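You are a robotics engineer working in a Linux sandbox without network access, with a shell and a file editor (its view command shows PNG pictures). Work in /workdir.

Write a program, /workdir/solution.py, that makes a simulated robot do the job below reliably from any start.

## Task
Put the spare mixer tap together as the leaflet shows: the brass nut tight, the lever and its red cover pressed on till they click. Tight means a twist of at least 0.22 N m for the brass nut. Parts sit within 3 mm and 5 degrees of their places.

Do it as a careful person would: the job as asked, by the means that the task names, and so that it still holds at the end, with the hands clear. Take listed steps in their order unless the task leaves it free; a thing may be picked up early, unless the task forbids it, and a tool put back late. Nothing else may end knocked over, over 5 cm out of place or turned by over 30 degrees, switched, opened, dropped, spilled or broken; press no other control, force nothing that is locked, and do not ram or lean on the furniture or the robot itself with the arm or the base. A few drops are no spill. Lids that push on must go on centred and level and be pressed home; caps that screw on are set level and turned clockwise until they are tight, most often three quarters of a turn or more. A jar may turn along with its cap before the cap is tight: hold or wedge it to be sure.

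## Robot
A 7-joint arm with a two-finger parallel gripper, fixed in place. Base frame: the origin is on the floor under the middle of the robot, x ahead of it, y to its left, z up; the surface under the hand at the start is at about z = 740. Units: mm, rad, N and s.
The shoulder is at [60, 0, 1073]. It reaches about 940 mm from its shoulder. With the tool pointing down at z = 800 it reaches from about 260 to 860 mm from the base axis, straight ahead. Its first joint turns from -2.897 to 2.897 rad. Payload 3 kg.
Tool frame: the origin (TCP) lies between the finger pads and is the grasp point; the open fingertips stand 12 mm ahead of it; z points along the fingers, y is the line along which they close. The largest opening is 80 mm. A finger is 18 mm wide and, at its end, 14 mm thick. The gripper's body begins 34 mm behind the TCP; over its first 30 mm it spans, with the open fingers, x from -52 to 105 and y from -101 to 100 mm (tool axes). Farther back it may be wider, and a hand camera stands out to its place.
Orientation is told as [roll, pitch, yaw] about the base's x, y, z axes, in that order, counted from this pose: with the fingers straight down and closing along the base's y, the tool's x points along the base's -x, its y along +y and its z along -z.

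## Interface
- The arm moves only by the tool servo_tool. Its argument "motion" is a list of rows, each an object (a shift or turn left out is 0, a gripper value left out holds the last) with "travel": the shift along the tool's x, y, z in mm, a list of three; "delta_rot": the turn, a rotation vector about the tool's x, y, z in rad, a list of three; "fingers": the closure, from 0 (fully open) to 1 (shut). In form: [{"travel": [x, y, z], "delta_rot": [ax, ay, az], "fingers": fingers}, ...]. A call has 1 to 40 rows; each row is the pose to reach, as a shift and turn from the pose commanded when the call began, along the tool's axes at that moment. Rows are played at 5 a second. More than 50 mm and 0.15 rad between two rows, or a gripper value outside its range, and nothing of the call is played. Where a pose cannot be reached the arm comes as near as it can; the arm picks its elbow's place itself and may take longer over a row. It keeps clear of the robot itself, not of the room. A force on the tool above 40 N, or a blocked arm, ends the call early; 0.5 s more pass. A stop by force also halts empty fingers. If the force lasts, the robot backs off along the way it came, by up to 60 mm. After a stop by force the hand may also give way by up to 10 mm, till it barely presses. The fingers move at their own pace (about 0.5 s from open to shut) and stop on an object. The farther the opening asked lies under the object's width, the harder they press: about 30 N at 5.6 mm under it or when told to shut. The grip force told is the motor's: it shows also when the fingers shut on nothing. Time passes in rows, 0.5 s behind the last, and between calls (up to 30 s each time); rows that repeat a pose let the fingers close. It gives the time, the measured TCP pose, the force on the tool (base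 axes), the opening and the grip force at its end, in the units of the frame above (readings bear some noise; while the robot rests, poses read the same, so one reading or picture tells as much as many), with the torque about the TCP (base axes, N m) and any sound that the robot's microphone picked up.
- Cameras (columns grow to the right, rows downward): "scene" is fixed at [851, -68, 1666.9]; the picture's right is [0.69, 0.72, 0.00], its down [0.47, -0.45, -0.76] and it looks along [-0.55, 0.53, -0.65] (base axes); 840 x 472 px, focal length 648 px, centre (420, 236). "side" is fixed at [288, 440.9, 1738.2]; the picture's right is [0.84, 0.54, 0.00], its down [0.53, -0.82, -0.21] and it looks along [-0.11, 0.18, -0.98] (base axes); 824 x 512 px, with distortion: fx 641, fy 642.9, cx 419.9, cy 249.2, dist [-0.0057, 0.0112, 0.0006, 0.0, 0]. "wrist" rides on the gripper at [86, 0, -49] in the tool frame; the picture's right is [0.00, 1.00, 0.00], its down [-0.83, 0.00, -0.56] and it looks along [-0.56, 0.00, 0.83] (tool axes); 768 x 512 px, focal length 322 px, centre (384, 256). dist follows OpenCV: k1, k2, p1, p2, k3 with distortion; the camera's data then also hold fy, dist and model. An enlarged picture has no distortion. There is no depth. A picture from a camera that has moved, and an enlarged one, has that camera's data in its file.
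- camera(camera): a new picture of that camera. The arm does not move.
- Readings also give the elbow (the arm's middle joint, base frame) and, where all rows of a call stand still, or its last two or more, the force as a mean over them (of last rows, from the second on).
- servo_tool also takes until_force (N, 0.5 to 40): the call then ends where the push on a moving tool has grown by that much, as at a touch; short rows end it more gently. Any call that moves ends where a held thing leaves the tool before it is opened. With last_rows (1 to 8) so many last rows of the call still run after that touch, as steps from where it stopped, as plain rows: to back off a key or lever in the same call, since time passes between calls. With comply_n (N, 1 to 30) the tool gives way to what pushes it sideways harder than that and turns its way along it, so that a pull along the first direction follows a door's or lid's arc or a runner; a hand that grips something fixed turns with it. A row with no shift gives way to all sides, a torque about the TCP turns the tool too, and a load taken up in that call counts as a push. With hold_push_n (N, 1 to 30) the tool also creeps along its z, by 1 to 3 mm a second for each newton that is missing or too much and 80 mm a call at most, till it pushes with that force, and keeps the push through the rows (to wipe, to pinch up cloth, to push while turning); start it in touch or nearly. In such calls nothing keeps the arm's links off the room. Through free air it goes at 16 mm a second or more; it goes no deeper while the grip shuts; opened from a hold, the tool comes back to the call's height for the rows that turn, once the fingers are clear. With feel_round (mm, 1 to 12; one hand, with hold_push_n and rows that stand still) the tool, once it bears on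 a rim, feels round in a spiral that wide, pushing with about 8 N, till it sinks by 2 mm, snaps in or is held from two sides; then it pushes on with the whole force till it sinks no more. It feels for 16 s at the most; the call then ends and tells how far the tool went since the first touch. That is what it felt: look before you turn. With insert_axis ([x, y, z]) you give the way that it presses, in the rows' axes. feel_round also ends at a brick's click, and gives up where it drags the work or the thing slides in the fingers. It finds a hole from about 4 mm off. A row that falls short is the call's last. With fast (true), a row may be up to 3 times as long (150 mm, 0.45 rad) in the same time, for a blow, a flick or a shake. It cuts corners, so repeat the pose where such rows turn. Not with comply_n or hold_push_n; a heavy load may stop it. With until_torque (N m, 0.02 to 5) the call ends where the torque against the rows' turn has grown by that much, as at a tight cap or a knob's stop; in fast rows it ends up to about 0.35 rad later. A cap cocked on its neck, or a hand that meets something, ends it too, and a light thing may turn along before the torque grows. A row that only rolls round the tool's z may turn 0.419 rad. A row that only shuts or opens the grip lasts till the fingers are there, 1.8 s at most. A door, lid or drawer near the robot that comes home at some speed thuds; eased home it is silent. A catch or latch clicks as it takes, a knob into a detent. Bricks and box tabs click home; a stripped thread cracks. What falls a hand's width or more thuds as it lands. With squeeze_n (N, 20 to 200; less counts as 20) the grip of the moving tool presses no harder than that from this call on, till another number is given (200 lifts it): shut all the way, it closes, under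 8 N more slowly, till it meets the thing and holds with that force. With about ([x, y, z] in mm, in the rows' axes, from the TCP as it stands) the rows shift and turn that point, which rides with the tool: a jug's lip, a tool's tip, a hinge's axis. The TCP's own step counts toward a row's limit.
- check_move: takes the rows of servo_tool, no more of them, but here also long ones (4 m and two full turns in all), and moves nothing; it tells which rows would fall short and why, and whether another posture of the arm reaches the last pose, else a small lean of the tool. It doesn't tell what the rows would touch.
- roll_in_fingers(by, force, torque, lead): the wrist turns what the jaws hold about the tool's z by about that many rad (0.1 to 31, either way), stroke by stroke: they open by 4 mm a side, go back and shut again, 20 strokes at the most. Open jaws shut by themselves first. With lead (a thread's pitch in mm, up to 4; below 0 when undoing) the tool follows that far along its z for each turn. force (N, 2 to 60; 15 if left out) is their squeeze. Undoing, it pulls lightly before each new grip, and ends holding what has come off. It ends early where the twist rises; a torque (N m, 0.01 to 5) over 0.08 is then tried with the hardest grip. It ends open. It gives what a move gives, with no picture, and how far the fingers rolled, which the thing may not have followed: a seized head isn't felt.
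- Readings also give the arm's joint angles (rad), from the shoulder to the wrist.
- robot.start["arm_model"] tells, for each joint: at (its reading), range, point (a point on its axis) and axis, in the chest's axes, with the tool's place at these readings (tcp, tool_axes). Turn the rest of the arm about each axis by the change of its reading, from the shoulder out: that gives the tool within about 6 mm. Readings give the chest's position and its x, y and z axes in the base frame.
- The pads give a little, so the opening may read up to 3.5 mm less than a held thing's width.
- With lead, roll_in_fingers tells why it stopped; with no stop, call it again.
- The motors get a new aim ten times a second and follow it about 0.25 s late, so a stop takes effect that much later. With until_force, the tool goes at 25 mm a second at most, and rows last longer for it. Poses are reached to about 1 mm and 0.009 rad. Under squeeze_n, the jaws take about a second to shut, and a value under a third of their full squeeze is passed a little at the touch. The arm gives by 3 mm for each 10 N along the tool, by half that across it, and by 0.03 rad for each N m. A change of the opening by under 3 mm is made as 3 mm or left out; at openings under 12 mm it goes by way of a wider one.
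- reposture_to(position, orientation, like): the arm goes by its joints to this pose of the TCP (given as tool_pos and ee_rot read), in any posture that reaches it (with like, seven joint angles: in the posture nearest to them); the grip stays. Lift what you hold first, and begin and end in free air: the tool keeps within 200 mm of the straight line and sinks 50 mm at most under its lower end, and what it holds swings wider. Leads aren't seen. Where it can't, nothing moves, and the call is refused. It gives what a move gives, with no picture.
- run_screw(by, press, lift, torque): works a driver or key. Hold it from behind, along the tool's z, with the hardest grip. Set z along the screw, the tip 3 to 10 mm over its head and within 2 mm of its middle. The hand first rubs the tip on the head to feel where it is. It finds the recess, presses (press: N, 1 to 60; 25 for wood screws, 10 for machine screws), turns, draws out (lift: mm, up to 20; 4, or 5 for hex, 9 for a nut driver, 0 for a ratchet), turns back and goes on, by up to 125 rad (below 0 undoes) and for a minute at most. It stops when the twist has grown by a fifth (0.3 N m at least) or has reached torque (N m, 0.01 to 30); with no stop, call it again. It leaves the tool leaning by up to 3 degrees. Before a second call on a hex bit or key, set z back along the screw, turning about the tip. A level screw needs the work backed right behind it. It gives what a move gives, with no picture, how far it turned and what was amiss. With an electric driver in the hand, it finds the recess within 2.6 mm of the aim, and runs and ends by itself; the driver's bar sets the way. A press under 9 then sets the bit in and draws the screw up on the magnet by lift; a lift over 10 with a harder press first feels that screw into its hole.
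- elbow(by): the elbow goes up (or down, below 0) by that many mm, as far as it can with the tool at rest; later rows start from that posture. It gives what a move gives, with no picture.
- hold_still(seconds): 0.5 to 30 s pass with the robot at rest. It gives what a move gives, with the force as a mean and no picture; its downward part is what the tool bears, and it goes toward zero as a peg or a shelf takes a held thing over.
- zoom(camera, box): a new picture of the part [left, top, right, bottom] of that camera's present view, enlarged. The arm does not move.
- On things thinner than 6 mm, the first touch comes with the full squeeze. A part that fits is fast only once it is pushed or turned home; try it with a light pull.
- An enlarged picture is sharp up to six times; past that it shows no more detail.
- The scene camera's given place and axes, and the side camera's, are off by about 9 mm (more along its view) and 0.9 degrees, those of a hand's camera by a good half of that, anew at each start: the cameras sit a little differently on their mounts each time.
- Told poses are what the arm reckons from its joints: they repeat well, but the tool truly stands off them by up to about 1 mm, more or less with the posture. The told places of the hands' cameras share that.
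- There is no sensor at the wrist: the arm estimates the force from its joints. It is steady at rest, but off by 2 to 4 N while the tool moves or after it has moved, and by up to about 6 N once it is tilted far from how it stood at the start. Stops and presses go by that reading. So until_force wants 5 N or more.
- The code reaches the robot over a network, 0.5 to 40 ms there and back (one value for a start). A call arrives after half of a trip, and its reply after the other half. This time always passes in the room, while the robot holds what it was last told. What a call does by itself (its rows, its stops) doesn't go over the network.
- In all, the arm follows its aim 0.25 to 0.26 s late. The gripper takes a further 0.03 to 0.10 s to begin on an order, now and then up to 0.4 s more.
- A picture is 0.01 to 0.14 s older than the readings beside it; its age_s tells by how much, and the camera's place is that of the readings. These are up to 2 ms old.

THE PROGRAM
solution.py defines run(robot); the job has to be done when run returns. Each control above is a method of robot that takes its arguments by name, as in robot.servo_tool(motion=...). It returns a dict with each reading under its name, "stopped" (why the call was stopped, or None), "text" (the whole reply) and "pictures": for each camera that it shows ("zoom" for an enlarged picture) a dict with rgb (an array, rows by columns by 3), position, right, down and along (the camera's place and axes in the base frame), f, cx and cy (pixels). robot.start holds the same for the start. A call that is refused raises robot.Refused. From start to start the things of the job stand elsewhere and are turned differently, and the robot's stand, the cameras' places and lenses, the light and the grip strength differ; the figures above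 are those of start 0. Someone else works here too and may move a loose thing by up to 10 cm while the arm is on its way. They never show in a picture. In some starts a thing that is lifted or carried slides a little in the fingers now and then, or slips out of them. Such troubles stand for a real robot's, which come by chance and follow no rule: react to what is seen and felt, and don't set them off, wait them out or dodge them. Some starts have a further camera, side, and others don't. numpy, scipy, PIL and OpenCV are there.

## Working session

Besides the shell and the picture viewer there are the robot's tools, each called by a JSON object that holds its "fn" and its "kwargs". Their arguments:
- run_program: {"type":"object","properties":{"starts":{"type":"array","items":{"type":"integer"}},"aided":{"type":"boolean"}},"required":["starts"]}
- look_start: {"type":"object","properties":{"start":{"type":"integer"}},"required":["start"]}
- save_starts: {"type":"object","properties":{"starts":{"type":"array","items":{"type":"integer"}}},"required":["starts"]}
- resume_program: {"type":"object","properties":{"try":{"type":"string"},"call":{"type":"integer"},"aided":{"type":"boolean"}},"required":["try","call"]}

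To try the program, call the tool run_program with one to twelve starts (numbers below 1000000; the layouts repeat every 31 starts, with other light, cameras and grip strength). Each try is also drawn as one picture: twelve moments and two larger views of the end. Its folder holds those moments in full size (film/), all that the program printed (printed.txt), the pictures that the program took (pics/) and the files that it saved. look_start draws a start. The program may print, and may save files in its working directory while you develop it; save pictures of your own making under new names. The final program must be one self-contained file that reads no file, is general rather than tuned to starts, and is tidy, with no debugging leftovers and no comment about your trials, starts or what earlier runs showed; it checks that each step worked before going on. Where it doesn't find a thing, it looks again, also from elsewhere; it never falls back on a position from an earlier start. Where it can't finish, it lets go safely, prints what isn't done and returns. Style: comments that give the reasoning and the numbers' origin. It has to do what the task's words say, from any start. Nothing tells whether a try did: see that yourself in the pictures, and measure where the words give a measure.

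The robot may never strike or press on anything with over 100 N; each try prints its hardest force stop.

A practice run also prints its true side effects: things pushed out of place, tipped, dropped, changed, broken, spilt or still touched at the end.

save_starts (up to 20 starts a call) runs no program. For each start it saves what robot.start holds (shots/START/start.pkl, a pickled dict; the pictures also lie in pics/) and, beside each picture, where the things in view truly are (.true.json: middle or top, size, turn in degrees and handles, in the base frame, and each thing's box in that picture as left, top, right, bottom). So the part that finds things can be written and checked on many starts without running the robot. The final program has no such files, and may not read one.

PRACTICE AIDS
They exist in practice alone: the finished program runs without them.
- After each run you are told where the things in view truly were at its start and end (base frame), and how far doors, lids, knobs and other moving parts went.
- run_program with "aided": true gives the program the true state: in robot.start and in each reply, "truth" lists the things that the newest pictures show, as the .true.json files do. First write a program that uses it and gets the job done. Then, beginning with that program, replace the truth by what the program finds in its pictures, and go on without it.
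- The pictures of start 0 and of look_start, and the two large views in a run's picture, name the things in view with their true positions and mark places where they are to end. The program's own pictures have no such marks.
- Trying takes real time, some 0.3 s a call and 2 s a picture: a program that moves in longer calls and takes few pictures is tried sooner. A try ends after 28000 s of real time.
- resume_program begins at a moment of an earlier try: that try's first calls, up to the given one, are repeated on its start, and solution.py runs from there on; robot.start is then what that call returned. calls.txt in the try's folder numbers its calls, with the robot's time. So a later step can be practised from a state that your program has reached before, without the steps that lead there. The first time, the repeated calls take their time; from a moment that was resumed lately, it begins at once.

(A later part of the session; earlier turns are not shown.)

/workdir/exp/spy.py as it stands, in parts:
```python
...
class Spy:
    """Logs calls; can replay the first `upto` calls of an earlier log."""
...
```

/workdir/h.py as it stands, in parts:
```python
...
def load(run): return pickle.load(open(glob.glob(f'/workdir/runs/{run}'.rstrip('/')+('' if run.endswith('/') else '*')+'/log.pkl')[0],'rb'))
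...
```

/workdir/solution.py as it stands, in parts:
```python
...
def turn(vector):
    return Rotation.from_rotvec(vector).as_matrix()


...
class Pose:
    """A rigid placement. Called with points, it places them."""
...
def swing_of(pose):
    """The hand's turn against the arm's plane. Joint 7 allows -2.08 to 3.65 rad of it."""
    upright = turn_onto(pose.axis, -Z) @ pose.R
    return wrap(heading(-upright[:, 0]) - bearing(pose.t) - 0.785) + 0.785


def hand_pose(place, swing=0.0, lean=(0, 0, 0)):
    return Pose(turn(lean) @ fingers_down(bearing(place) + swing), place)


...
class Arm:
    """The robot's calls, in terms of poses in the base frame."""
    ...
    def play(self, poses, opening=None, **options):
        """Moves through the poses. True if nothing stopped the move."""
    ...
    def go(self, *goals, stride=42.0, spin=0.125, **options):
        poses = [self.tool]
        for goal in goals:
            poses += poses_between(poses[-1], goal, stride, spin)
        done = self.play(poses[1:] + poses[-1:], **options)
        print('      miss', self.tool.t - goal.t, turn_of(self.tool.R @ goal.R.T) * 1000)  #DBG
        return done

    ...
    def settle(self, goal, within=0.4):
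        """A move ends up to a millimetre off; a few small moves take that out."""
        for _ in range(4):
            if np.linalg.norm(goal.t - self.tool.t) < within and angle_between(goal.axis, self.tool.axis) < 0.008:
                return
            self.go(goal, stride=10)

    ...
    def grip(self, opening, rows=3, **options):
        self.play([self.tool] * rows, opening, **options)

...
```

```bash
cd /workdir; cat > exp/e9.py <<'EOF'

def run(robot):
    spy = Spy(robot); spy.quiet = True
    arm = Arm(spy)
    def yaw():
        r = spy.zoom(camera='wrist', box=[200, 200, 568, 445])
        t = [t for t in r['truth'] if 'nut' in t['name']]
        return t[0].get('yaw') if t else None
    c = arm.tool.t.copy()
    arm.go(hand_pose(c, 3.2)); arm.settle(hand_pose(c, 3.2))
    arm.grip(0, squeeze_n=200)
    print('gripped', arm.reply['gripper_force'], arm.reply['wrist_torque'], yaw())
    t0 = arm.tool
    for k in range(1, 75):
        a = 0.05 * k
        g = Pose(turn(-Z * a) @ t0.R, t0.t - Z * 1.5 * min(a, 1.2) / 6.283)
        arm.play([g])
        y = yaw()
        print(k, 'lag %.3f' % (a - swing_of(t0) + swing_of(arm.tool)), 'Tz', arm.reply['wrist_torque'][2], 'nut', y, arm.reply.get('heard') or '', arm.stopped or '')
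    arm.grip(70); print('open', arm.reply['wrist_torque'], yaw())
EOF
cat src/[a-h]_*.py exp/spy.py exp/e9.py | grep -v '#DBG' > solution.py; sed -n 220,226p runs/013_start2/calls.txt | cut -c1-150
```

```text
220 480.4 s servo_tool
221 481.4 s elbow
222 482.4 s servo_tool
223 483.3 s servo_tool
224 484.2 s servo_tool
225 500.8 s roll_in_fingers
226 502.2 s servo_tool
```

{"fn": "resume_program", "kwargs": {"try": "013_start7", "call": 175, "aided": true}}

```text
start 7: the program ran to its end; ended at 436 s after 153 calls; force stops 0; side effects: none; picture: runs/014_start7/film.png
truly, at the start (base frame, mm): base seal middle [310.0, 495.0, 762.0], turned -32.0 degrees; plinth ring middle [724.0, 373.0, 747.0], turned 129.0 degrees; slip ring middle [358.0, 571.0, 762.0], turned -32.0 degrees; swivel spout middle [246.0, 581.0, 786.0], turned 76.0 degrees; slip ring middle [406.0, 647.0, 762.0], turned -32.0 degrees; tap cartridge middle [562.0, 193.0, 774.0], turned -18.0 degrees; dome cover middle [650.0, 454.0, 758.0], turned -67.0 degrees; brass nut middle [580.0, 565.0, 748.0], turned 67.0 degrees; spare tap lever middle [568.0, 352.0, 758.0], turned 116.0 degrees; screw cover middle [772.0, 465.0, 746.0], turned 113.0 degrees; tap parts board middle [320.0, 595.0, 766.0], turned -32.0 degrees
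truly, at the end (base frame, mm): base seal middle [458.0, 487.0, 754.0], turned -138.0 degrees; plinth ring middle [458.0, 487.0, 764.0], turned 149.0 degrees; slip ring middle [459.0, 486.0, 774.0], turned -71.0 degrees; swivel spout middle [405.0, 538.0, 819.0], turned -45.0 degrees; slip ring middle [458.0, 487.0, 835.0], turned 161.0 degrees; tap cartridge middle [458.0, 486.0, 859.0], turned 9.0 degrees; dome cover middle [650.0, 454.0, 758.0], turned -67.0 degrees; brass nut middle [458.0, 486.0, 855.0], turned 36.0 degrees; spare tap lever middle [568.0, 352.0, 758.0], turned 116.0 degrees; screw cover middle [691.0, 120.0, 746.0], turned 91.0 degrees; tap parts board middle [320.0, 595.0, 766.0], turned -32.0 degrees; tap leaflet middle [684.0, 712.0, 873.0], turned -45.0 degrees; rail knob middle [165.0, 723.0, 752.0], turned -45.0 degrees; cutlery pot middle [211.0, 812.0, 787.0], turned -45.0 degrees
gripped 30.8 [0.1, -0.35, -0.11] 111.0
1 lag 0.005 Tz -0.14 nut 109.0  
2 lag -0.001 Tz -0.04 nut 106.0  
3 lag 0.002 Tz -0.06 nut 103.0  
4 lag -0.004 Tz -0.15 nut 100.0  
5 lag 0.006 Tz -0.05 nut 97.0  
6 lag -0.003 Tz -0.01 nut 94.0  
7 lag -0.000 Tz -0.01 nut 91.0  
8 lag -0.000 Tz 0.07 nut 88.0  
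9 lag -0.000 Tz 0.03 nut 86.0  
10 lag -0.004 Tz 0.05 nut 83.0  
11 lag 0.005 Tz 0.07 nut 80.0  
12 lag -0.005 Tz -0.04 nut 77.0  
13 lag 0.010 Tz -0.03 nut 75.0  
14 lag -0.007 Tz -0.11 nut 71.0  
15 lag -0.000 Tz -0.04 nut 68.0  
16 lag 0.002 Tz 0.02 nut 66.0  
17 lag -0.005 Tz -0.05 nut 62.0  
18 lag 0.006 Tz 0.11 nut 60.0  
19 lag -0.003 Tz 0.11 nut 57.0  
20 lag 0.002 Tz 0.13 nut 54.0  
21 lag 0.003 Tz 0.23 nut 51.0  
22 lag 0.004 Tz 0.29 nut 48.0  
23 lag 0.004 Tz 0.26 nut 46.0  
24 lag 0.002 Tz 0.48 nut 45.0  
25 lag 0.002 Tz 0.54 nut 44.0  
26 lag -0.002 Tz 0.21 nut 44.0  
27 lag 0.001 Tz 0.29 nut 43.0  
28 lag -0.006 Tz 0.19 nut 43.0  
29 lag -0.000 Tz 0.17 nut 43.0  
30 lag -0.004 Tz -0.05 nut 43.0  
31 lag 0.008 Tz 0.15 nut 43.0  
32 lag 0.004 Tz 0.58 nut 41.0  
33 lag 0.005 Tz 0.68 nut 39.0  
34 lag -0.002 Tz 0.54 nut 37.0  
35 lag -0.004 Tz 0.46 nut 37.0  
36 lag 0.003 Tz 0.35 nut 37.0  
37 lag -0.008 Tz 0.34 nut 37.0  
38 lag -0.002 Tz 0.17 nut 37.0  
39 lag 0.001 Tz 0.21 nut 37.0  
40 lag -0.004 Tz 0.16 nut 37.0  
41 lag -0.001 Tz 0.06 nut 37.0  
42 lag 0.015 Tz 0.52 nut 37.0  
43 lag -0.000 Tz 0.57 nut 37.0  
44 lag -0.003 Tz 0.42 nut 37.0  
45 lag -0.003 Tz 0.31 nut 37.0  
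46 lag 0.002 Tz 0.25 nut 37.0  
47 lag -0.003 Tz 0.33 nut 37.0  
48 lag 0.001 Tz 0.24 nut 37.0  
49 lag -0.002 Tz 0.24 nut 37.0  
50 lag 0.003 Tz 0.46 nut 37.0  
51 lag 0.004 Tz 0.48 nut 36.0  
52 lag -0.002 Tz 0.49 nut 36.0  
53 lag -0.003 Tz 0.42 nut 36.0  
54 lag -0.004 Tz -0.04 nut 36.0  
55 lag 0.007 Tz 0.3 nut 36.0  
56 lag 0.001 Tz 0.13 nut 36.0  
57 lag 0.004 Tz 0.42 nut 36.0  
58 lag -0.006 Tz 0.3 nut 36.0  
59 lag -0.001 Tz 0.45 nut 36.0  
60 lag -0.000 Tz 0.2 nut 36.0  
61 lag -0.001 Tz 0.23 nut 36.0  
62 lag -0.001 Tz 0.31 nut 36.0  
63 lag -0.003 Tz 0.23 nut 36.0  
64 lag 0.001 Tz 0.12 nut 36.0  
65 lag 0.004 Tz 0.32 nut 36.0  
66 lag 0.007 Tz 0.49 nut 36.0  
67 lag 0.003 Tz 0.41 nut 36.0  
68 lag -0.005 Tz 0.29 nut 36.0  
69 lag -0.006 Tz 0.22 nut 36.0  
70 lag 0.001 Tz 0.36 nut 36.0  
71 lag -0.007 Tz 0.27 nut 36.0  
72 lag 0.000 Tz 0.06 nut 36.0  
73 lag 0.002 Tz 0.12 nut 36.0  
74 lag 0.014 Tz 0.41 nut 36.0  
open [0.0, -0.21, 0.0] 36.0
```

```bash
cd /workdir; grep -v '^ *$' runs/013_start5/printed.txt | cut -c1-260 | head -30; python - <<'EOF'
import pickle,glob,numpy as np
np.set_printoptions(suppress=True,precision=2,linewidth=200)
for f in sorted(glob.glob('shots/*/start.pkl'),key=lambda f:int(f.split('/')[1])):
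    s=pickle.load(open(f,'rb'))
    print(f.split('/')[1], s['tool_pos'], s['ee_rot'], s['joint angles'], s['elbow'])
print([ (j['range']) for j in s['arm_model']['joints']] if 'joints' in s['arm_model'] else s['arm_model'])
EOF
```

```text
  [1] t4.7 20  [-106.8 538.0 1139.4] [-0.003 0.004 1.304] F[0.8 -0.3 -0.5] T[0.13 -0.01 0.08] w80.1/0.0 out of reach approached as far as the arm can: row 13 (row 13: the arm would meet the robot's body; short by 21.0 mm and 0.122 rad)
      miss [-49.86 -56.61  59.4 ] [  -4.14   -2.88 -460.97]
  [2] t5.5 elbow by=400 [-107.0 537.9 1139.3] [-0.003 0.004 1.304] F[0.9 -0.4 -0.3] T[0.13 0.01 0.08] w80.1/0.1 out of reach approached as far as the arm can: row 1
  [3] t6.2 9  [-106.9 537.9 1139.3] [-0.004 0.004 1.302] F[0.9 -0.1 -0.2] T[0.1 0.01 0.07] w80.1/0.0 out of reach approached as far as the arm can: row 1 (row 1: the arm would meet the robot's body; short by 7.0 mm and 0.035 rad)
      miss [-49.96 -56.71  59.3 ] [  -4.18   -3.88 -462.97]
  [4] t7.0 elbow by=400 [-107.0 537.8 1139.3] [-0.003 0.003 1.304] F[0.6 -0.1 -0.3] T[0.11 -0.02 0.08] w80.1/0.1 out of reach approached as far as the arm can: row 1
  [5] t7.7 9  [-107.0 537.8 1139.3] [-0.003 0.003 1.304] F[1.0 -0.1 -0.3] T[0.11 0.01 0.08] w80.1/0.0 out of reach approached as far as the arm can: row 1 (row 1: the arm would meet the robot's body; short by 7.0 mm and 0.035 rad)
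      miss [-50.06 -56.81  59.3 ] [  -3.13   -2.91 -460.97]
  [6] t8.5 elbow by=400 [-107.0 537.9 1139.3] [-0.003 0.004 1.302] F[0.8 -0.1 -0.3] T[0.09 0.0 0.08] w80.1/0.1 out of reach approached as far as the arm can: row 1
Stopped: the arm doesn't get to where it has to. Not done: base seal, plinth ring, slip ring, spout, slip ring, cartridge, brass nut, dome cover, lever, red cover.
  [7] t9.4 2  [-107.0 537.9 1139.3] [-0.003 0.003 1.304] F[0.9 0.0 -0.3] T[0.11 0.01 0.08] w80.1/0.1 
      miss [0. 0. 0.] [ 0.96 -0.26  2.  ]
real 11.787982940673828
0 [-49.6, 376.6, 1080.2] [-0.002, 0.0, -0.002] [1.51, -0.51, 0.316, 2.531, 0.171, 1.108, 1.712] [28.9, -84.1, 1386.8]
1 [202.5, 368.9, 1077.0] [-0.002, 0.0, -0.002] [1.183, -0.471, 0.017, 2.531, 0.009, 1.082, 1.196] [31.9, -64.1, 1392.0]
2 [341.9, 443.2, 1037.9] [0.0, 0.0, 0.0] [1.005, -0.03, 0.0, 2.196, 0.0, 0.977, 1.005] [99.0, 61.9, 1391.1]
3 [395.8, 280.7, 1052.1] [0.0, 0.0, 0.0] [0.663, -0.309, 0.031, 2.456, 0.012, 0.995, 0.686] [44.9, -9.0, 1398.9]
4 [382.4, -2.6, 1104.0] [0.004, 0.0, 0.002] [0.145, -0.757, -0.133, 2.658, -0.093, 1.239, 0.079] [-95.0, -34.1, 1359.1]
5 [-192.1, 362.8, 1139.4] [0.0, 0.0, 0.0] [1.066, -0.654, 0.906, 2.25, 0.511, 1.365, 1.744] [-69.9, -101.9, 1354.9]
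6 [288.2, 480.3, 1112.4] [0.002, -0.002, 0.0] [1.094, -0.077, 0.033, 2.053, 0.002, 1.164, 1.126] [84.0, 52.9, 1393.9]
7 [369.4, 386.9, 1082.7] [-0.002, 0.002, 0.0] [0.888, -0.162, 0.007, 2.225, 0.002, 1.082, 0.895] [79.0, 24.1, 1398.1]
8 [-70.0, 415.6, 1087.3] [0.0, 0.0, 0.0] [1.347, -0.4, 0.483, 2.398, 0.202, 1.11, 1.709] [10.0, -46.2, 1393.0]
9 [228.7, 479.0, 1072.5] [0.003, -0.004, 0.004] [1.21, -0.12, 0.023, 2.206, 0.0, 1.052, 1.229] [73.9, 41.8, 1397.1]
10 [153.3, 348.2, 1039.8] [0.0, 0.0, 0.0] [1.286, -0.55, 0.023, 2.693, 0.014, 0.998, 1.297] [32.0, -91.1, 1385.1]
11 [290.4, 468.9, 1066.7] [0.0, 0.0, 0.0] [1.089, -0.068, 0.024, 2.162, 0.002, 1.047, 1.114] [85.9, 55.1, 1394.0]
12 [-85.2, 440.9, 1136.3] [0.002, 0.0, -0.002] [1.293, -0.347, 0.532, 2.217, 0.183, 1.23, 1.738] [9.1, -27.0, 1393.9]
13 [79.4, 374.0, 1078.5] [0.0, 0.0, 0.0] [1.271, -0.559, 0.227, 2.583, 0.134, 1.108, 1.403] [13.2, -90.0, 1383.9]
14 [356.3, 144.4, 1079.3] [0.0, 0.002, 0.0] [0.426, -0.707, 0.024, 2.695, 0.017, 1.154, 0.438] [-71.3, -56.9, 1367.1]
15 [311.2, 465.3, 1108.7] [0.0, 0.0, 0.0] [1.045, -0.084, 0.031, 2.068, 0.003, 1.157, 1.073] [85.9, 50.0, 1395.1]
{'at': [1.04458, -0.0829, 0.03072, 2.06752, 0.00262, 1.15698, 1.07408], 'range': [[-2.86234, 2.86234], [-1.72788, 1.72788], [-2.86234, 2.86234], [0.10472, 3.03687], [-2.86234, 2.86234], [-0.57596, 3.12414], [-3.64774, 2.07694]], 'point': [[60.0, 0.0, 0.0], [60.0, 0.0, 0.0], [46.8, -22.6, 314.9], [85.9, 49.7, 321.7], [269.1, 388.1, 242.8], [269.1, 388.1, 242.8], [311.0, 465.4, 135.8]], 'axis': [[0.0, 0.0, 1.0], [-0.8647, 0.5022, 0.0], [-0.0416, -0.0717, 0.9966], [-0.8797, 0.4755, -0.0025], [0.4363, 0.8049, -0.4022], [-0.8792, 0.4765, -0.0001], [0.0, -0.0002, -1.0]], 'slides': [False, False, False, False, False, False, False], 'tcp': [311.0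, 465.4, 35.8], 'tool_axes': [[-1.0, 0.0, 0.0], [0.0, 1.0, -0.0002], [0.0, -0.0002, -1.0]]}
```

```bash
cd /workdir; grep -v '^ *$' runs/013_start13/printed.txt | grep -v SEAT | cut -c1-230 | tail -42
```

```text
      miss [-0.3  -0.05  0.12] [ 2.19  0.45 -0.06]
  [25] t58.1 2  [261.6 610.5 774.7] [-0.003 0.005 1.311] F[-0.1 0.1 0.0] T[-0.04 -0.08 -0.03] w25.0/0.1 
      miss [-0.6   0.05  0.42] [-5.6  -1.61  1.95]
  [26] t59.0 2  [263.0 610.9 773.7] [0.002 -0.002 1.309] F[-0.2 0.5 0.4] T[-0.07 -0.05 -0.01] w25.0/0.1 
      miss [ 0.8   0.45 -0.58] [ 2.45  1.41 -0.06]
  [27] t59.9 2  [261.7 610.3 774.7] [0.002 -0.002 1.309] F[-0.8 0.2 -0.2] T[-0.15 -0.12 -0.03] w25.0/0.1 
      miss [-0.5  -0.15  0.42] [ 2.45  1.41 -0.06]
  [28] t60.8 2  [261.8 610.3 774.7] [0.002 -0.002 1.309] F[-0.8 0.1 -0.1] T[-0.15 -0.11 -0.03] w25.0/0.1 
      miss [-0.4  -0.15  0.42] [ 2.45  1.41 -0.06]
  [29] t62.1 3 squeeze_n=60 [261.8 610.4 774.7] [-0.003 0.003 1.309] F[-0.8 -0.3 0.4] T[0.02 -0.08 -0.02] w7.6/30.4 
  [30] t64.1 7 until_force=20 [262.2 610.6 789.8] [-0.003 0.005 1.309] F[0.9 0.5 0.4] T[-0.04 0.12 -0.12] w7.6/29.9 
      miss [ 0.4  0.2 -0.9] [-1.93  0.52 -0.  ]
  [31] t68.0 17  [439.8 500.5 883.0] [0.002 0.002 0.88] F[-2.2 0.0 0.0] T[-0.09 -0.14 -0.08] w7.6/29.9 
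      miss [-0.18 -0.95 -0.32] [-0.27  2.81 -4.41]
  [32] pic
HELD base seal [-0.61 -0.37 -0.5 ] [ 0.84  0.48 -0.  ] 0.87
  [33] t69.1 2  [439.6 500.5 874.9] [0.014 -0.014 0.881] F[-0.6 -0.2 1.4] T[-0.03 -0.03 0.0] w7.6/30.0 
      miss [ 0.15 -0.34 -0.03] [ 5.06 -3.01  1.52]
  [34] t70.0 2  [439.3 501.4 872.7] [0.018 -0.005 0.88] F[-0.4 -0.5 0.8] T[-0.03 -0.03 0.04] w7.6/30.0 
      miss [-0.13  0.59 -0.23] [ 0.67  5.81 -0.98]
  [35] t70.9 2  [439.6 500.7 872.8] [0.007 -0.011 0.879] F[-0.4 -0.1 0.2] T[-0.01 0.01 0.09] w7.6/29.8 
      miss [ 0.17 -0.11 -0.13] [-1.71 -6.49 -2.07]
  [36] t73.2 9 until_force=6.0 [439.6 500.7 867.4] [0.016 -0.005 0.883] F[-0.6 -1.1 4.8] T[-0.08 0.14 -0.04] w7.5/30.3 
      miss [ 0.14 -0.15  2.47] [-0.6   4.26  4.08]
ENTRY base seal 112.39889560489337 [-0.6 -1.1  4.8]
  [37] t74.2 2 until_force=6.0 [439.7 500.8 867.4] [0.016 -0.002 0.884] F[0.2 0.8 -0.7] T[-0.12 -0.01 -0.04] w7.5/30.1 stopped in row 2: FORCE
      miss [0.3  0.03 2.47] [-2.93  6.17  1.  ]
DOWN base seal 112.39642448848576 [ 0.2  0.8 -0.7]
  [38] t75.5 3  [439.7 500.8 867.4] [0.016 -0.002 0.884] F[-0.3 0.3 -1.4] T[-0.13 -0.05 -0.07] w24.5/0.1 
  [39] t77.7 8  [439.7 500.0 927.2] [0.016 -0.002 0.884] F[-1.1 -1.3 0.8] T[0.09 -0.2 -0.06] w24.5/0.2 
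      miss [-0.67 -0.1  -0.19] [0. 0. 0.]
  [40] pic
  [41] t80.8 12  [459.3 486.2 943.5] [0.003 -0.004 -0.014] F[0.2 0.3 -0.1] T[-0.08 0.14 -0.09] w80.0/0.1 
      miss [ 0.86 -0.01  0.21] [ 2.94 -4.04  1.6 ]
  [42] pic
  [43] t85.0 18  [458.4 486.3 943.4] [0.0 0.0 1.782] F[-1.3 1.4 0.6] T[-0.14 -0.07 0.09] w80.0/0.0 
      miss [-0.06  0.05  0.12] [ 0.    0.   -2.41]
  [44] pic
Stopped: the base seal hangs on the tap where the fingers can't take it. Not done: base seal, plinth ring, slip ring, spout, slip ring, cartridge, brass nut, dome cover, lever, red cover.
  [45] t91.6 8  [458.2 485.9 1039.8] [0.0 0.0 1.782] F[-1.3 0.0 0.3] T[0.03 -0.08 0.01] w80.0/0.2 
      miss [-0.5  -0.18 -0.44] [ 1.75  0.79 -0.64]
real 145.03606247901917
```

```bash
cd /workdir; grep -v '^ *$' runs/013_start12/printed.txt | grep -n -iE 'stopped|=====|TROUBLE' | cut -c1-260 | head -40; echo; awk '/===== 3 spout mount/{f=1} /===== 4/{f=0} f' runs/013_start8/printed.txt | grep -v miss | cut -c1-200
```

```text
43:===== 0 base seal mount [-23.7   -3.12  14.  ] 25
70:  [37] t72.7 9 until_force=6.0 [157.6 621.6 868.0] [0.021 0.01 1.38] F[-0.5 -1.5 -0.6] T[0.19 -0.25 0.02] w7.5/30.2 stopped in row 7: FORCE
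73:  [38] t73.7 2 until_force=6.0 [157.6 622.0 868.0] [0.016 0.003 1.38] F[-1.4 -3.0 2.2] T[0.19 -0.23 -0.03] w7.5/30.0 stopped in row 2: FORCE
81:===== 1 plinth ring mount [ 0.   0.  14.5] 74.5
116:===== 2 slip ring mount [0.  0.  9.5] 72.2
156:===== 3 spout [355.65 331.91 770.94] [-59.56  -5.02  40.45] 35.6
163:  [82] t146.1 12 until_force=6.0 [-158.9 559.0 767.5] [0.077 -0.037 1.732] F[-0.1 -1.2 -1.0] T[0.21 -0.11 -0.03] w36.0/0.1 stopped in row 12: FORCE
171:  [86] t150.1 2  [-159.5 561.2 766.9] [0.061 -0.037 1.726] F[1.2 -1.9 5.0] T[0.14 -0.45 -0.12] w36.3/0.1 stopped in row 2: the force on the tool passed its limit at 40 N (the readings are from after the stop); the commanded pose is now the measured one
183:===== 3 spout [362.41 465.65 746.66] [ 0.54 -1.31 48.49] 71
202:  [103] t194.7 13 until_force=6.0 [362.0 454.2 794.9] [-0.309 -0.658 -2.724] F[1.7 -1.7 -1.6] T[0.54 0.0 -0.12] w54.9/30.1 stopped in row 11: FORCE
207:===== 3 lever [230.13 435.99 740.  ] [ 0.27  0.27 19.06] 59
213:TROUBLE the lever isn't where it was
241:===== 3 red cover [537.44 426.21 740.18] [ 0.1   0.73 14.24] 33.8
250:  [127] t252.1 2  [325.3 777.4 754.7] [0.0 0.262 -1.7] F[1.9 -1.4 1.6] T[0.19 0.06 0.12] w33.8/0.2 stopped in row 2: the force on the tool passed its limit at 40 N (the readings are from after the stop); the commanded pose is now the measured one
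257:  [131] t263.2 13 until_force=6.0 [539.1 426.7 754.8] [-0.002 0.264 -2.215] F[0.4 -0.4 0.7] T[-0.02 0.01 0.13] w16.9/30.1 stopped in row 12: FORCE
262:===== 3 spout mount [ 0.  0. 48.] 71
297:===== 4 slip ring mount [0.  0.  9.5] 72.2
329:  [168] t337.0 8 until_force=6.0 [181.4 619.5 845.1] [-0.005 -0.007 1.372] F[-0.4 -0.9 0.7] T[0.15 -0.19 -0.04] w55.1/30.1 stopped in row 7: FORCE
337:===== 5 cartridge mount [ 0.  0. 48.] 39.1
382:===== 6 brass nut mount [ 0.  0. 16.] 65.7
418:  [212] t399.5 6 until_force=6.0 [181.2 619.5 867.6] [0.0 -0.001 1.38] F[-0.8 -1.7 0.2] T[0.23 -0.06 0.04] w49.3/30.1 stopped in row 4: FORCE
432:  [220] t489.1 roll_in_fingers by=4,force=20,torque=0.3,lead=1.5 [180.9 618.4 862.6] [0.002 0.002 0.843] F[0.1 -0.2 0.8] T[0.03 -0.02 -0.06] w74.4/0.2 fingers rolled: 1.117 | strokes: 3 | stopped: the twist at the wrist rose to the torque asked for
448:  [231] t502.2 13 until_torque=0.5 [180.7 618.6 864.4] [0.002 0.003 2.259] F[1.2 -0.1 -0.5] T[-0.08 0.21 -0.18] w49.0/30.1 stopped in row 2: the torque grew by the amount asked; the commanded pose is now the measured one
462:  [240] t511.4 13 until_torque=0.5 [180.8 618.4 863.1] [-0.002 -0.003 2.269] F[0.5 0.1 0.7] T[-0.21 0.23 -0.02] w48.9/29.3 stopped in row 2: the torque grew by the amount asked; the commanded pose is now the measured one
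476:  [249] t520.6 13 until_torque=0.5 [180.8 618.1 863.7] [0.0 -0.002 2.264] F[-1.3 -1.3 -0.3] T[0.28 -0.32 -0.04] w48.9/30.4 stopped in row 2: the torque grew by the amount asked; the commanded pose is now the measured one
488:===== 7 dome cover mount [ 0.  0. 26.] 73.4
521:  [274] t563.1 9 until_force=6.0 [181.0 618.8 863.7] [-0.012 -0.005 1.38] F[-1.2 0.4 1.1] T[0.0 -0.17 -0.03] w56.2/29.8 stopped in row 9: FORCE
529:===== 8 lever mount [ 0.  0. 18.] 59
560:  [293] t593.7 7 until_force=6.0 [181.6 618.6 895.8] [-0.002 0.0 3.028] F[-1.2 -0.7 0.6] T[0.13 -0.32 0.0] w42.9/30.3 stopped in row 7: FORCE
563:  [294] t596.2 18 until_force=15 [181.4 618.8 895.7] [-0.002 0.0 3.028] F[-1.1 -1.4 2.2] T[0.14 -0.32 -0.05] w42.9/30.5 stopped in row 10: FORCE
565:  [295] t599.5 18 until_force=21 [181.4 618.9 895.6] [0.0 0.0 3.028] F[-0.8 -1.5 2.5] T[0.05 -0.36 -0.05] w42.9/30.2 stopped in row 13: FORCE
567:  [296] t603.5 18 until_force=28 [181.6 618.3 894.2] [-0.002 0.002 3.03] F[-2.6 -4.1 2.6] T[0.07 -0.39 -0.06] w42.9/29.8 heard: snap | stopped in row 18: FORCE
572:===== 9 red cover mount [ 0.  0. 14.] 33.8
603:  [314] t636.3 3 until_force=6.0 [181.4 619.5 916.5] [-0.005 -0.011 1.377] F[-1.7 -1.6 2.8] T[0.18 -0.2 -0.01] w17.0/30.0 stopped in row 3: FORCE
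606:  [315] t639.0 18 until_force=15 [181.5 619.6 916.5] [-0.005 -0.011 1.377] F[-1.6 -2.2 2.6] T[0.25 -0.17 -0.02] w17.0/30.0 stopped in row 11: FORCE
608:  [316] t642.1 18 until_force=21 [181.6 619.2 915.4] [-0.005 -0.011 1.377] F[-1.6 -1.5 1.0] T[0.26 -0.11 0.01] w17.0/29.9 heard: snap | stopped in row 13: FORCE

===== 3 spout mount [ 0.  0. 48.] 71
  [87] t166.7 24  [-121.1 632.0 857.9] [-0.169 0.316 1.716] F[0.9 -0.4 0.9] T[0.07 0.1 -0.17] w71.1/0.0 
  [88] pic
AGAIN spout [-101.17  604.87  758.75] [-1.55  2.5   0.86] [ 0.02 -0.07 -0.01] 0.42 0.9191319942474365
  [89] t168.1 3  [-126.0 628.5 844.8] [-0.248 0.299 1.681] F[0.8 0.3 2.5] T[0.0 0.12 -0.07] w71.1/0.0 
  [90] t171.0 12 until_force=6.0 [-114.2 617.1 806.8] [-0.241 0.305 1.674] F[0.8 -1.4 3.0] T[0.11 0.14 -0.01] w71.1/0.1 
  [91] t171.9 2  [-114.0 616.5 803.2] [-0.246 0.298 1.681] F[0.8 -1.3 2.3] T[0.0 0.12 -0.08] w71.1/0.1 
  [92] t173.2 3 squeeze_n=60 [-114.4 616.4 803.3] [-0.248 0.297 1.681] F[0.3 -0.9 2.7] T[-0.05 0.1 -0.08] w55.4/28.9 
  [93] t175.1 7 until_force=20 [-113.9 616.1 818.8] [-0.248 0.297 1.681] F[1.6 -1.2 -0.4] T[0.09 0.26 -0.1] w54.7/27.4 
  [94] t180.6 24  [179.5 667.9 916.5] [0.0 0.0 -3.14] F[1.0 0.0 -1.2] T[-0.01 0.06 -0.1] w53.7/24.4 
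  [95] pic
HELD spout [0.87 0.07 0.31] [ 0.09 -0.94 -0.42] 0.25
HELD spout [8.93 0.26 2.3 ] [-0.12  8.91  0.79] 0.4
TROUBLE the spout doesn't show in the fingers as it should
  [96] t185.0 18  [232.3 424.8 813.3] [0.004 -0.009 3.094] F[0.2 -1.3 1.1] T[0.13 0.17 -0.05] w53.7/29.3 
  [97] t186.9 13 until_force=6.0 [232.3 425.2 803.5] [-0.002 0.002 3.096] F[1.2 -0.1 1.5] T[-0.19 0.36 0.07] w53.7/29.0 stopped in row 7: FORCE
  [98] t188.0 3  [232.0 424.6 803.4] [-0.002 0.002 3.096] F[0.7 -1.2 0.6] T[0.0 0.18 -0.07] w69.7/0.1 
  [99] t190.1 8  [232.2 424.8 863.3] [-0.002 0.004 3.096] F[0.3 0.1 1.0] T[0.02 0.13 -0.02] w69.7/0.0 
===== 3 spout mount [ 0.  0. 48.] 71
  [100] t192.4 7  [204.7 426.1 851.7] [0.0 0.258 3.098] F[1.7 0.1 2.2] T[-0.11 0.26 -0.1] w69.7/0.1 
  [101] pic
AGAIN spout [238.04 425.73 748.26] [ 5.87 -0.4   1.61] [-0.02 -0.02  0.06] 0.49 0.43497973680496216
TROUBLE the spout isn't where it was
  [102] t199.4 31  [435.6 474.9 1079.4] [0.002 0.002 0.899] F[1.2 0.4 1.2] T[-0.2 0.16 -0.04] w79.9/0.0 
  [103] pic
  [104] t201.6 8  [279.1 375.7 1079.6] [-0.005 -0.003 1.049] F[1.3 -0.3 2.4] T[0.04 0.25 -0.03] w79.9/0.0 
  [105] pic
  [106] t204.4 11  [174.9 635.8 1081.2] [0.001 0.002 1.394] F[0.5 -0.6 0.9] T[-0.03 0.15 -0.13] w79.9/0.1 
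  [107] pic
  [108] t206.7 9  [135.9 428.0 1079.6] [0.002 0.0 1.393] F[0.6 0.8 0.3] T[-0.07 0.13 -0.1] w79.9/0.1 
  [109] pic
  [110] t208.7 7  [-15.3 428.3 1080.0] [-0.009 -0.002 1.744] F[0.5 -0.6 1.6] T[-0.01 0.05 -0.13] w79.9/0.0 
  [111] pic
  [112] t210.8 8  [-126.0 575.8 1081.1] [0.007 -0.002 1.885] F[1.5 -0.5 0.3] T[0.08 0.21 -0.1] w79.9/0.0 
  [113] pic
FOUND slip ring False (np.float64(1.24), array([ 33.99, 743.89, 760.03]), 0.0)
FOUND dome cover False (np.float64(1.12), array([384.23, 531.76, 739.46]), 0.0)
FOUND cartridge False (np.float64(1.09), array([387.31, 630.2 , 739.48]), 0.01)
FOUND spout False (np.float64(1.08), array([237.58, 426.31, 747.26]), 0.27)
FOUND lever False (np.float64(1.14), array([266.82, 572.57, 739.54]), 0.0)
FOUND brass nut False (np.float64(1.14), array([299.4 , 735.26, 738.97]), 0.0)
FOUND red cover False (np.float64(1.11), array([530.42, 434.59, 739.53]), 0.0)
===== 3 spout mount [ 0.  0. 48.] 71
  [114] t229.3 28  [209.1 426.4 852.1] [-0.056 -0.265 0.164] F[1.5 0.0 2.0] T[-0.1 0.21 0.03] w70.7/0.0 
  [115] pic
AGAIN spout [238.22 425.96 748.1 ] [ 0.64 -0.36  0.84] [0.   0.01 0.01] 0.68 0.9378861784934998
  [116] t230.7 3  [214.9 426.5 838.4] [-0.051 -0.258 0.162] F[1.5 0.9 1.8] T[-0.21 0.31 -0.01] w70.7/0.1 
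  [117] t233.6 12 until_force=6.0 [225.5 425.1 797.5] [-0.05 -0.258 0.171] F[0.8 -0.5 2.4] T[-0.01 0.03 -0.03] w70.7/0.1 
  [118] t234.5 2  [226.4 425.0 795.1] [-0.05 -0.258 0.171] F[1.1 0.1 1.3] T[-0.14 0.06 -0.02] w70.7/0.1 
  [119] t235.8 3 squeeze_n=60 [225.9 425.8 795.2] [-0.057 -0.265 0.174] F[0.7 0.8 2.5] T[-0.25 0.06 -0.07] w54.7/28.6 
  [120] t237.7 7 until_force=20 [226.2 425.7 810.8] [-0.059 -0.261 0.168] F[0.2 0.1 0.0] T[0.01 -0.07 -0.11] w54.7/28.9 
  [121] t241.8 18  [178.7 667.7 918.0] [0.003 -0.004 0.005] F[0.8 -0.1 -1.7] T[-0.06 -0.03 -0.18] w54.7/29.0 
  [122] pic
HELD spout [ 0.53  0.02 -0.66] [-0.12  0.13  0.22] 0.69
  [123] t242.9 2  [180.2 668.3 909.0] [0.0 0.004 0.005] F[0.4 0.0 -0.5] T[-0.13 0.03 -0.08] w54.7/29.1 
  [124] t243.8 2  [180.1 668.4 906.5] [0.0 -0.002 0.006] F[1.1 0.0 -0.2] T[-0.07 0.1 -0.1] w54.7/29.3 
  [125] t246.3 10 until_force=6.0 [179.2 667.9 896.7] [0.0 -0.002 0.006] F[0.7 -0.9 -0.5] T[0.05 0.06 -0.13] w54.7/28.9 
ENTRY spout 108.08458985931793 [ 0.7 -0.9 -0.5]
  [126] t251.2 22 until_force=6.0 [180.2 668.1 825.8] [-0.005 0.0 0.005] F[0.1 0.2 2.0] T[-0.01 0.0 -0.11] w54.7/29.4 
DOWN spout 37.185935832397604 [0.1 0.2 2. ]
  [127] t252.5 3  [180.3 668.2 824.8] [-0.005 0.0 0.005] F[0.1 0.1 0.9] T[-0.1 0.01 -0.09] w71.1/0.1 
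  [128] t254.6 8  [179.5 667.8 884.8] [-0.005 0.0 0.005] F[-0.3 0.0 0.6] T[-0.02 0.09 -0.22] w71.1/0.0 
  [129] pic
SEAT spout 1 [-0.23  0.23  0.21] [ 0.3  -0.21 -0.71] 0.62 0.7360692620277405
```

```bash
cd /workdir; cat src/c_vision.py src/d_find0.py
```

```text
# ---------------------------------------------------------------------------------------------- pictures

# The hand camera's place in the tool frame as the task gives it: columns are right, down and along.
MOUNT = Pose(turn(Y * -0.598) @ np.array([[0, -1, 0], [1, 0, 0], [0, 0, 1]]), (86, 0, -49))


def log_colours(rgb, blur):
    """Brightness, warmth (red over blue) and greenness. Light and colour cast only add constants to these."""
    c = np.log(cv2.GaussianBlur(rgb.astype(np.float32), (0, 0), blur) + 8)
    return np.dstack([c[..., :2].mean(2), c[..., 0] - c[..., 2], c[..., 1] - (c[..., 0] + c[..., 2]) / 2])


def bench_colour(pictures):
    """The colour of the bench's light wood in one camera's pictures."""
    c = np.vstack([log_colours(p['rgb'], 1.0)[::4, ::4].reshape(-1, 3) for p in pictures])
    wood = (c[:, 0] > 4.2) & (abs(c[:, 1] - 0.8) < 0.4) & (abs(c[:, 2] - 0.07) < 0.1)
    return np.median(c[wood] if wood.mean() > 0.03 else c, 0)


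def stuff_map(colours, stuff):
    """How much each pixel looks like the material, from 0 to 1. Colours are counted from the bench's.

    Measured (warmth, greenness): grey (-0.5, -0.04), brass (0.8 and more, 0.35), red (0.6, -0.55),
    blue (-1.5, -0.1), teal (-0.9, 0.4). Dark wood has the bench's hue and is 0.7 to 0.9 darker.
    """
    light, warm, green = np.moveaxis(colours, -1, 0)
    if stuff in ('chrome', 'white', 'black'):
        grey = ramp(warm, -0.17, -0.33) * ramp(warm, -1.05, -0.85) * ramp(abs(green + 0.04), 0.22, 0.14)
        return grey * {'chrome': ramp(light, -1.3, -0.8), 'white': ramp(light, -0.25, 0.15),
                       'black': ramp(light, -0.35, -0.7)}[stuff]
    if stuff == 'brass':
        return ramp(green, 0.09, 0.18) * ramp(warm, 0.05, 0.3)
    if stuff == 'red':
        return ramp(green, -0.18, -0.32) * ramp(warm, -0.2, 0.05)
    if stuff == 'blue':
        return ramp(warm, -0.85, -1.1) * ramp(green, 0.15, 0.03)
    if stuff == 'teal':
        return ramp(green, 0.1, 0.2) * ramp(warm, -0.3, -0.5)
    wood = ramp(warm, -0.35, -0.2) * ramp(warm, 0.7, 0.5) * ramp(abs(green + 0.02), 0.18, 0.1)
    dark = np.maximum(ramp(light, -0.4, -0.65), ramp(green, -0.02, -0.045) * ramp(light, -0.05, -0.25))
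    return wood * (dark if stuff == 'dark' else 1 - dark)


def camera_of(picture):
    axes = np.c_[picture['right'], picture['down'], picture['along']]
    return Pose(Rotation.from_matrix(axes).as_matrix(), picture['position'])


class View:
    """A picture and its camera. For the hand camera, `mount` replaces the told place on the gripper."""

    def __init__(self, picture, bench, mount=None, opening=80.0):
        self.rgb = picture['rgb']
        self.focal = picture['f']
        self.centre = np.array([picture['cx'], picture['cy']]) - 0.5
        self.camera = camera_of(picture)
        self.colours = (log_colours(self.rgb, 0.8) - bench).astype(np.float32)
        self.maps = {}
        self.fingers, self.opening = [], opening
        if mount is not None:
            self.tool = self.camera @ MOUNT.inv()
            self.camera = self.tool @ mount
            self.fingers = finger_blocks(opening)

    def project(self, points):
        q = self.camera.inv()(points)
        return self.centre + self.focal * q[..., :2] / np.maximum(q[..., 2:], 1e-3)

    def open_pixels(self):
        """1 where the picture shows the room, 0 where a finger is in the way."""
        if 'open' not in self.maps:
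            mask = np.ones(self.rgb.shape[:2], np.float32)
            for block in self.fingers:
                corners = block.frame((block.half + 0.5) * list(itertools.product((-1, 1), repeat=3)))
                outline = cv2.convexHull(self.project(self.tool(corners)).astype(np.int32))
                cv2.fillConvexPoly(mask, outline, 0)
            self.maps['open'] = mask
        return self.maps['open']

    def read(self, image, points):
        """The image's values where the points fall, 0 outside of it."""
        pixels = np.clip(self.project(points), -9, 9999).astype(np.float32).reshape(-1, 2)
        count = len(pixels)
        pixels = np.resize(pixels, (count // 1024 + 1, 1024, 2))     # remap takes no very long rows
        values = cv2.remap(image, pixels, None, cv2.INTER_LINEAR).reshape((-1,) + image.shape[2:])
        return values[:count].reshape(points.shape[:-1] + image.shape[2:])

    def likeness_map(self, stuff):
        if stuff not in self.maps:
            self.maps[stuff] = stuff_map(self.colours, stuff).astype(np.float32)
        return self.maps[stuff]

    def likeness(self, stuff, points):
        return self.read(self.likeness_map(stuff), points)

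    def shows(self, points):
        """Which points fall inside the picture with no finger in front of them."""
        pixels = self.project(points)
        seen = ((pixels > 3) & (pixels < np.array(self.rgb.shape[1::-1]) - 4)).all(-1)
        if self.fingers:
            near, eye = self.tool.inv()(points), self.tool.inv()(self.camera.t)
            path = eye + unit(near - eye)[:, None] * np.arange(60.0, 130.0, 2.0)[:, None]
            before = np.arange(60.0, 130.0, 2.0) < np.linalg.norm(near - eye, axis=1)[:, None] - 1
            seen &= ~(np.any([b.holds(path) for b in self.fingers], 0) & before).any(1)
        return seen


def shared_likeness(views, stuff, points):
    """The likeness at points in space, as a mean over the views that show them."""
    shown = [v.read(v.open_pixels(), points) for v in views]
    total = sum(v.likeness(stuff, points) * s for v, s in zip(views, shown))
    return total / np.maximum(sum(shown), min(len(views), 1.5))


# ------------------------------------------------------------------------------------------ edge fitting

TRIALS = norm.ppf(qmc.Halton(6, seed=0).random(3000) * 0.998 + 0.001)


class Clues:
    """The edges that one view shows near a model's edges.

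    For each model point, `across` is the direction that crosses its edge in the picture, and `strength`
    tells how sharp a step in colour lies at each of the `offsets` (mm) along that direction.
    """

    def __init__(self, view, points, along, reach):
        self.view, self.points = view, points
        self.across = unit(np.cross(points - view.camera.t, along))
        self.offsets = np.linspace(-reach, reach, 81)
        pixel = np.linalg.norm(points.mean(0) - view.camera.t) / view.focal if len(points) else 1.0
        self.pixel = pixel
        if not len(points):
            self.strength = np.zeros((0, 81))
            return
        line = points[:, None] + self.across[:, None] * self.offsets[:, None]
        # Three parallel scans, so that grain and edges that run another way count for little.
        scans = [view.read(view.colours, line + (along * k * max(pixel, 0.35))[:, None]) for k in (-2, 0, 2)]
        colours = np.mean(scans, 0) * [1.0, 1.5, 2.0]               # shadows change brightness but not hue
        step = self.offsets[1] - self.offsets[0]
        blur = max(0.8 * step, 0.7 * pixel, 0.1)
        slope = np.linalg.norm(gaussian_filter1d(colours, blur / step, axis=1, order=1, mode='nearest'), axis=2)
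        jump = slope * 2.5 * np.hypot(blur, pixel) / step
        inside = view.read(np.ones(view.rgb.shape[:2], np.float32), line) > 0.99
        self.strength = jump * (maximum_filter(~inside, (1, 9)) == 0)

    def peaks(self, count=4):
        """Offsets and weights of the sharpest steps at each point."""
        s = self.strength
        before, at, after = s[:, :-2], s[:, 1:-1], s[:, 2:]
        height = np.where((at > before) & (at >= after), at, 0)
        where = self.offsets[1:-1] + (self.offsets[1] - self.offsets[0]) * np.clip(
            0.5 * (after - before) / np.maximum(2 * at - before - after, 1e-6), -0.5, 0.5)
        best = np.argsort(-height, 1)[:, :count]
        height = np.take_along_axis(height, best, 1)
        return np.take_along_axis(where, best, 1), height ** 2 / (height ** 2 + 0.2 ** 2)

    def by_thing(self, origin):
        """How a twist of the thing about `origin` moves each point across its edge."""
        return np.c_[self.across, np.cross(self.points - origin, self.across)]

    def by_camera(self):
        """The same for a twist of the camera in its own axes."""
        R = self.view.camera.R
        return -self.by_thing(self.view.camera.t) @ np.kron(np.eye(2), R)

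    def matched(self, within):
        where, weight = self.peaks()
        return (weight * (abs(where) < max(within, 1.2 * self.pixel))).max(1, initial=0)


def gather(view, shape, pose, reach, others=()):
    """Clues for a shape at a pose. `others` are (shape, pose) of things that may stand before it."""
    points, along = shape.edges(pose.inv()(view.camera.t), Z @ pose.R, np.clip(shape.size.max() / 40, 0.8, 2.5))
    points, along = pose(points), along @ pose.R.T
    seen = view.shows(points)
    for other, place in others:
        seen &= ~other.hides(place.inv()(points), place.inv()(view.camera.t))
    return Clues(view, points[seen], along[seen], reach)


def best_twist(effect, clues, spread, offset, reach):
    """The change of the unknowns that lays the most model points on edges.

    `effect` tells how each unknown moves each point, `spread` is each unknown's expected size and `offset`
    how far it has moved already. Many trial changes are scored; the best are polished by least squares.
    """
    where, weight = (np.vstack(v) for v in zip(*[c.peaks() for c in clues]))
    if len(where) < 12:
        return np.zeros(len(spread))
    effect, offset = effect * spread, offset / spread
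    grid = np.linspace(-reach, reach, 61)
    table = (weight[..., None] * np.exp(-0.5 * ((where[..., None] - grid) / (reach / 7)) ** 2)).max(1)
    table[:, [0, -1]] = 0
    # Trials spread as the unknowns do, but no wider than the scans reach.
    shaping = np.linalg.inv(np.linalg.cholesky(np.eye(len(spread)) + effect.T @ effect / len(effect) / (0.3 * reach) ** 2))
    trials = np.zeros((len(TRIALS), len(spread)))
    trials[1:, :6] = TRIALS[1:] * np.linspace(0.3, 1.2, len(TRIALS) - 1)[:, None]
    trials = trials @ shaping
    some = np.arange(0, len(effect), max(1, len(effect) // 300))
    cells = np.clip(np.rint((trials @ effect[some].T / reach + 1) * 30).astype(int), 0, 60)
    trials = trials[np.r_[0, np.argsort(-table[some, cells].sum(1))[:10]]]
    pixel = max(c.pixel for c in clues)
    stiffness = 1 / len(effect) ** 0.5       # points along one edge share their errors
    for width in np.maximum(reach * np.array([0.25, 0.2, 0.15, 0.12, 0.1, 0.08, 0.06]), max(0.7 * pixel, 0.12)):
        miss = where - (trials @ effect.T)[..., None]
        pull = weight * np.exp(-0.5 * (miss / width) ** 2)
        score = pull.max(2).sum(1) * stiffness - 0.1 * ((trials + offset) ** 2).sum(1)
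        pull = pull / (pull.sum(2, keepdims=True) + 0.3) * stiffness / width ** 2
        normal = np.einsum('tn,ni,nj->tij', pull.sum(2), effect, effect, optimize=True) + np.eye(len(spread))
        trials = trials + np.linalg.solve(normal, ((pull * miss).sum(2) @ effect - trials - offset)[..., None])[..., 0]
    return trials[np.argmax(score)] * spread


def fit(views, shape, pose, spread, axes=np.eye(3), reach=8.0, others=()):
    """Lays a shape's edges on the views' edges. Gives the pose and the share of the edges that was found.

    `spread` is how far the given pose may be off: three shifts and three turns along `axes`. With several
    views each may be off sideways by 0.002 rad, as the arm's own error differs from posture to posture.
    """
    to_world = np.kron(np.eye(2), axes)
    loose = 2 * len(views) if len(views) > 1 else 0
    spread = np.r_[np.maximum(spread, [0.01] * 3 + [1e-4] * 3), [0.002] * loose]
    offset = np.zeros(len(spread))
    cameras = [v.camera for v in views]
    floor = max(1.0, 4 * max(np.linalg.norm(pose.t - v.camera.t) / v.focal for v in views))
    for reach in np.maximum(reach * np.array([1, 0.7, 0.4, 0.2, 0.1]), floor):
        clues = [gather(v, shape, pose, reach, others) for v in views]
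        effect = [np.c_[c.by_thing(pose.t) @ to_world, np.zeros((len(c.points), loose))] for c in clues]
        for k in range(loose // 2):
            effect[k][:, 6 + 2 * k:8 + 2 * k] = clues[k].by_camera()[:, 3:5]
        change = best_twist(np.vstack(effect), clues, spread, offset, reach)
        offset += change
        pose = pose.twisted(to_world @ change[:6])
        for k in range(loose // 2):
            views[k].camera = cameras[k] @ Pose(turn(np.r_[offset[6 + 2 * k:8 + 2 * k], 0]))
    found = np.concatenate([gather(v, shape, pose, floor, others).matched(0.45) for v in views])
    for view, camera in zip(views, cameras):
        view.camera = camera
    return pose, float(found.sum() / max(len(found), 30))


def colour_match(views, shape, pose, others=()):
    """The share of the shape's surface that has the right colour in the views; None if too little shows."""
    likes = []
    for view in views:
        eye = pose.inv()(view.camera.t)
        to_eye = unit(eye - shape.points)
        facing = (shape.normals * to_eye).sum(1)
        mirrored_up = (2 * facing[:, None] * shape.normals - to_eye) @ (Z @ pose.R)
        # Chrome looks grey only where it mirrors the room, not the bench.
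        index = np.flatnonzero((facing > 0.25) & ((shape.stuff != 'chrome') | (mirrored_up > 0.15)))
        index = index[::max(1, len(index) // 250)]
        points = pose(shape.points[index])
        seen = view.shows(points) & ~shape.hides(shape.points[index], eye)
        for other, place in others:
            seen &= ~other.hides(place.inv()(points), place.inv()(view.camera.t))
        if seen.sum() >= max(6, 0.25 * len(index)):
            likes.append(np.concatenate([view.likeness(s, points[seen & (shape.stuff[index] == s)])
                                         for s in set(shape.stuff[index][seen])]).mean())
    return float(np.mean(likes)) if likes else None


def plain_match(edges, colours):
    """Whether a fit from close by is a true one.

    A part that is there matches 0.65 to 0.9 of its edges, or about 0.5 where it is dark or mirrors its
    surroundings; then its colour has to agree. The rims of other parts match up to 0.56.
    """
    return edges > 0.63 or (edges > 0.4 and (colours or 0) > 0.55)


def calibrate(views, finger_view, body):
    """Finds the camera's true place on the gripper together with the tap body's pose.

    The fingers pin the camera down where parts will be held; the body, seen from all sides, fixes its tilt.
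    The task puts the camera's error at some 5 mm (more along its view) and 0.009 rad.
    """
    points, along = finger_edges(finger_view.opening).edges(None, None, 0.4)
    points, along = finger_view.tool(points), along @ finger_view.tool.R.T
    spread = np.array([6, 6, 9, 0.008, 0.008, 0.008, 10, 10, 1.5, 0.1])

    def refine(offset, reaches, with_body):
        for reach in reaches:
            mount, pose = MOUNT @ Pose(turn(offset[3:6]), offset[:3]), body.twisted(np.r_[offset[6:9], 0, 0, offset[9]])
            for view in views + [finger_view]:
                view.camera = view.tool @ mount
            clues = [Clues(finger_view, points, along, reach)] + [gather(v, BODY, pose, reach) for v in with_body]
            effect = [np.c_[c.by_camera(), c.by_thing(pose.t)[:, [0, 1, 2, 5]] * (k > 0)] for k, c in enumerate(clues)]
            offset = offset + best_twist(np.vstack(effect), clues, spread, offset, reach)
        found = [c.matched(0.5).mean() for c in clues]
        return min(found[0], np.mean(found)), offset, mount, pose

    starts = [np.r_[shift, np.zeros(7)] for shift in itertools.product((-11, -4, 4, 11), (-11, -4, 4, 11), (-11, 0, 11))]
    offset = max((refine(s, (8, 5, 3, 1.5, 1.2), []) for s in starts), key=lambda r: r[0])[1]
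    refine(offset, [1.2], [])
    body = fit(views, BODY, body, [8, 8, 1, 0, 0, 0.1], reach=14)[0]
    quality, _, mount, body = refine(offset, (3, 3, 2, 1.5, 1.2, 1.2, 1.2), views)
    return mount, body, quality

def post_candidates(views, centre, radius):
    """Places where a tall brass tube stands on a dark plate, the likeliest first."""
    ticks = np.arange(-radius, radius + 1, 6.0)
    floor = np.stack(np.meshgrid(centre[0] + ticks, centre[1] + ticks, [TABLE], indexing='ij'), -1)[:, :, 0]

    def mean(stuff, offsets):
        return np.mean([shared_likeness(views, stuff, floor + o) for o in offsets], 0)

    tube = mean('brass', [h * Z + o for h in (20, 45, 70, 95, 110) for o in ring(3) * 10])
    score = tube * (0.5 + mean('dark', ring(12) * 38 + PLATE_TOP * Z)) - mean('brass', ring(12) * 60 + 60 * Z)
    score[np.linalg.norm(floor[..., :2], axis=-1) > 900] = 0          # beyond the arm: the leaflet's drawings
    peaks = (score == maximum_filter(score, 15)) & (score > 0.35)
    return list(floor[peaks][np.argsort(-score[peaks])])


def plate_yaw(views, post):
    """How the plate is turned, by its dark corners and its two metal tabs. Its y points away from the robot."""
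    yaws = bearing(post) + np.linspace(-np.pi, 0, 61)
    corners = list(itertools.product((-43, 43), (-43, 43), [PLATE_TOP]))
    tabs = list(itertools.product((-66, -58, 58, 66), (-7, 7), [2]))
    score = sum(shared_likeness(views, stuff, np.stack([standing(post, y)(points) for y in yaws])).mean(1)
                for stuff, points in (('dark', corners), ('chrome', tabs)))
    return yaws[np.argmax(gaussian_filter1d(score, 1.5))]
```

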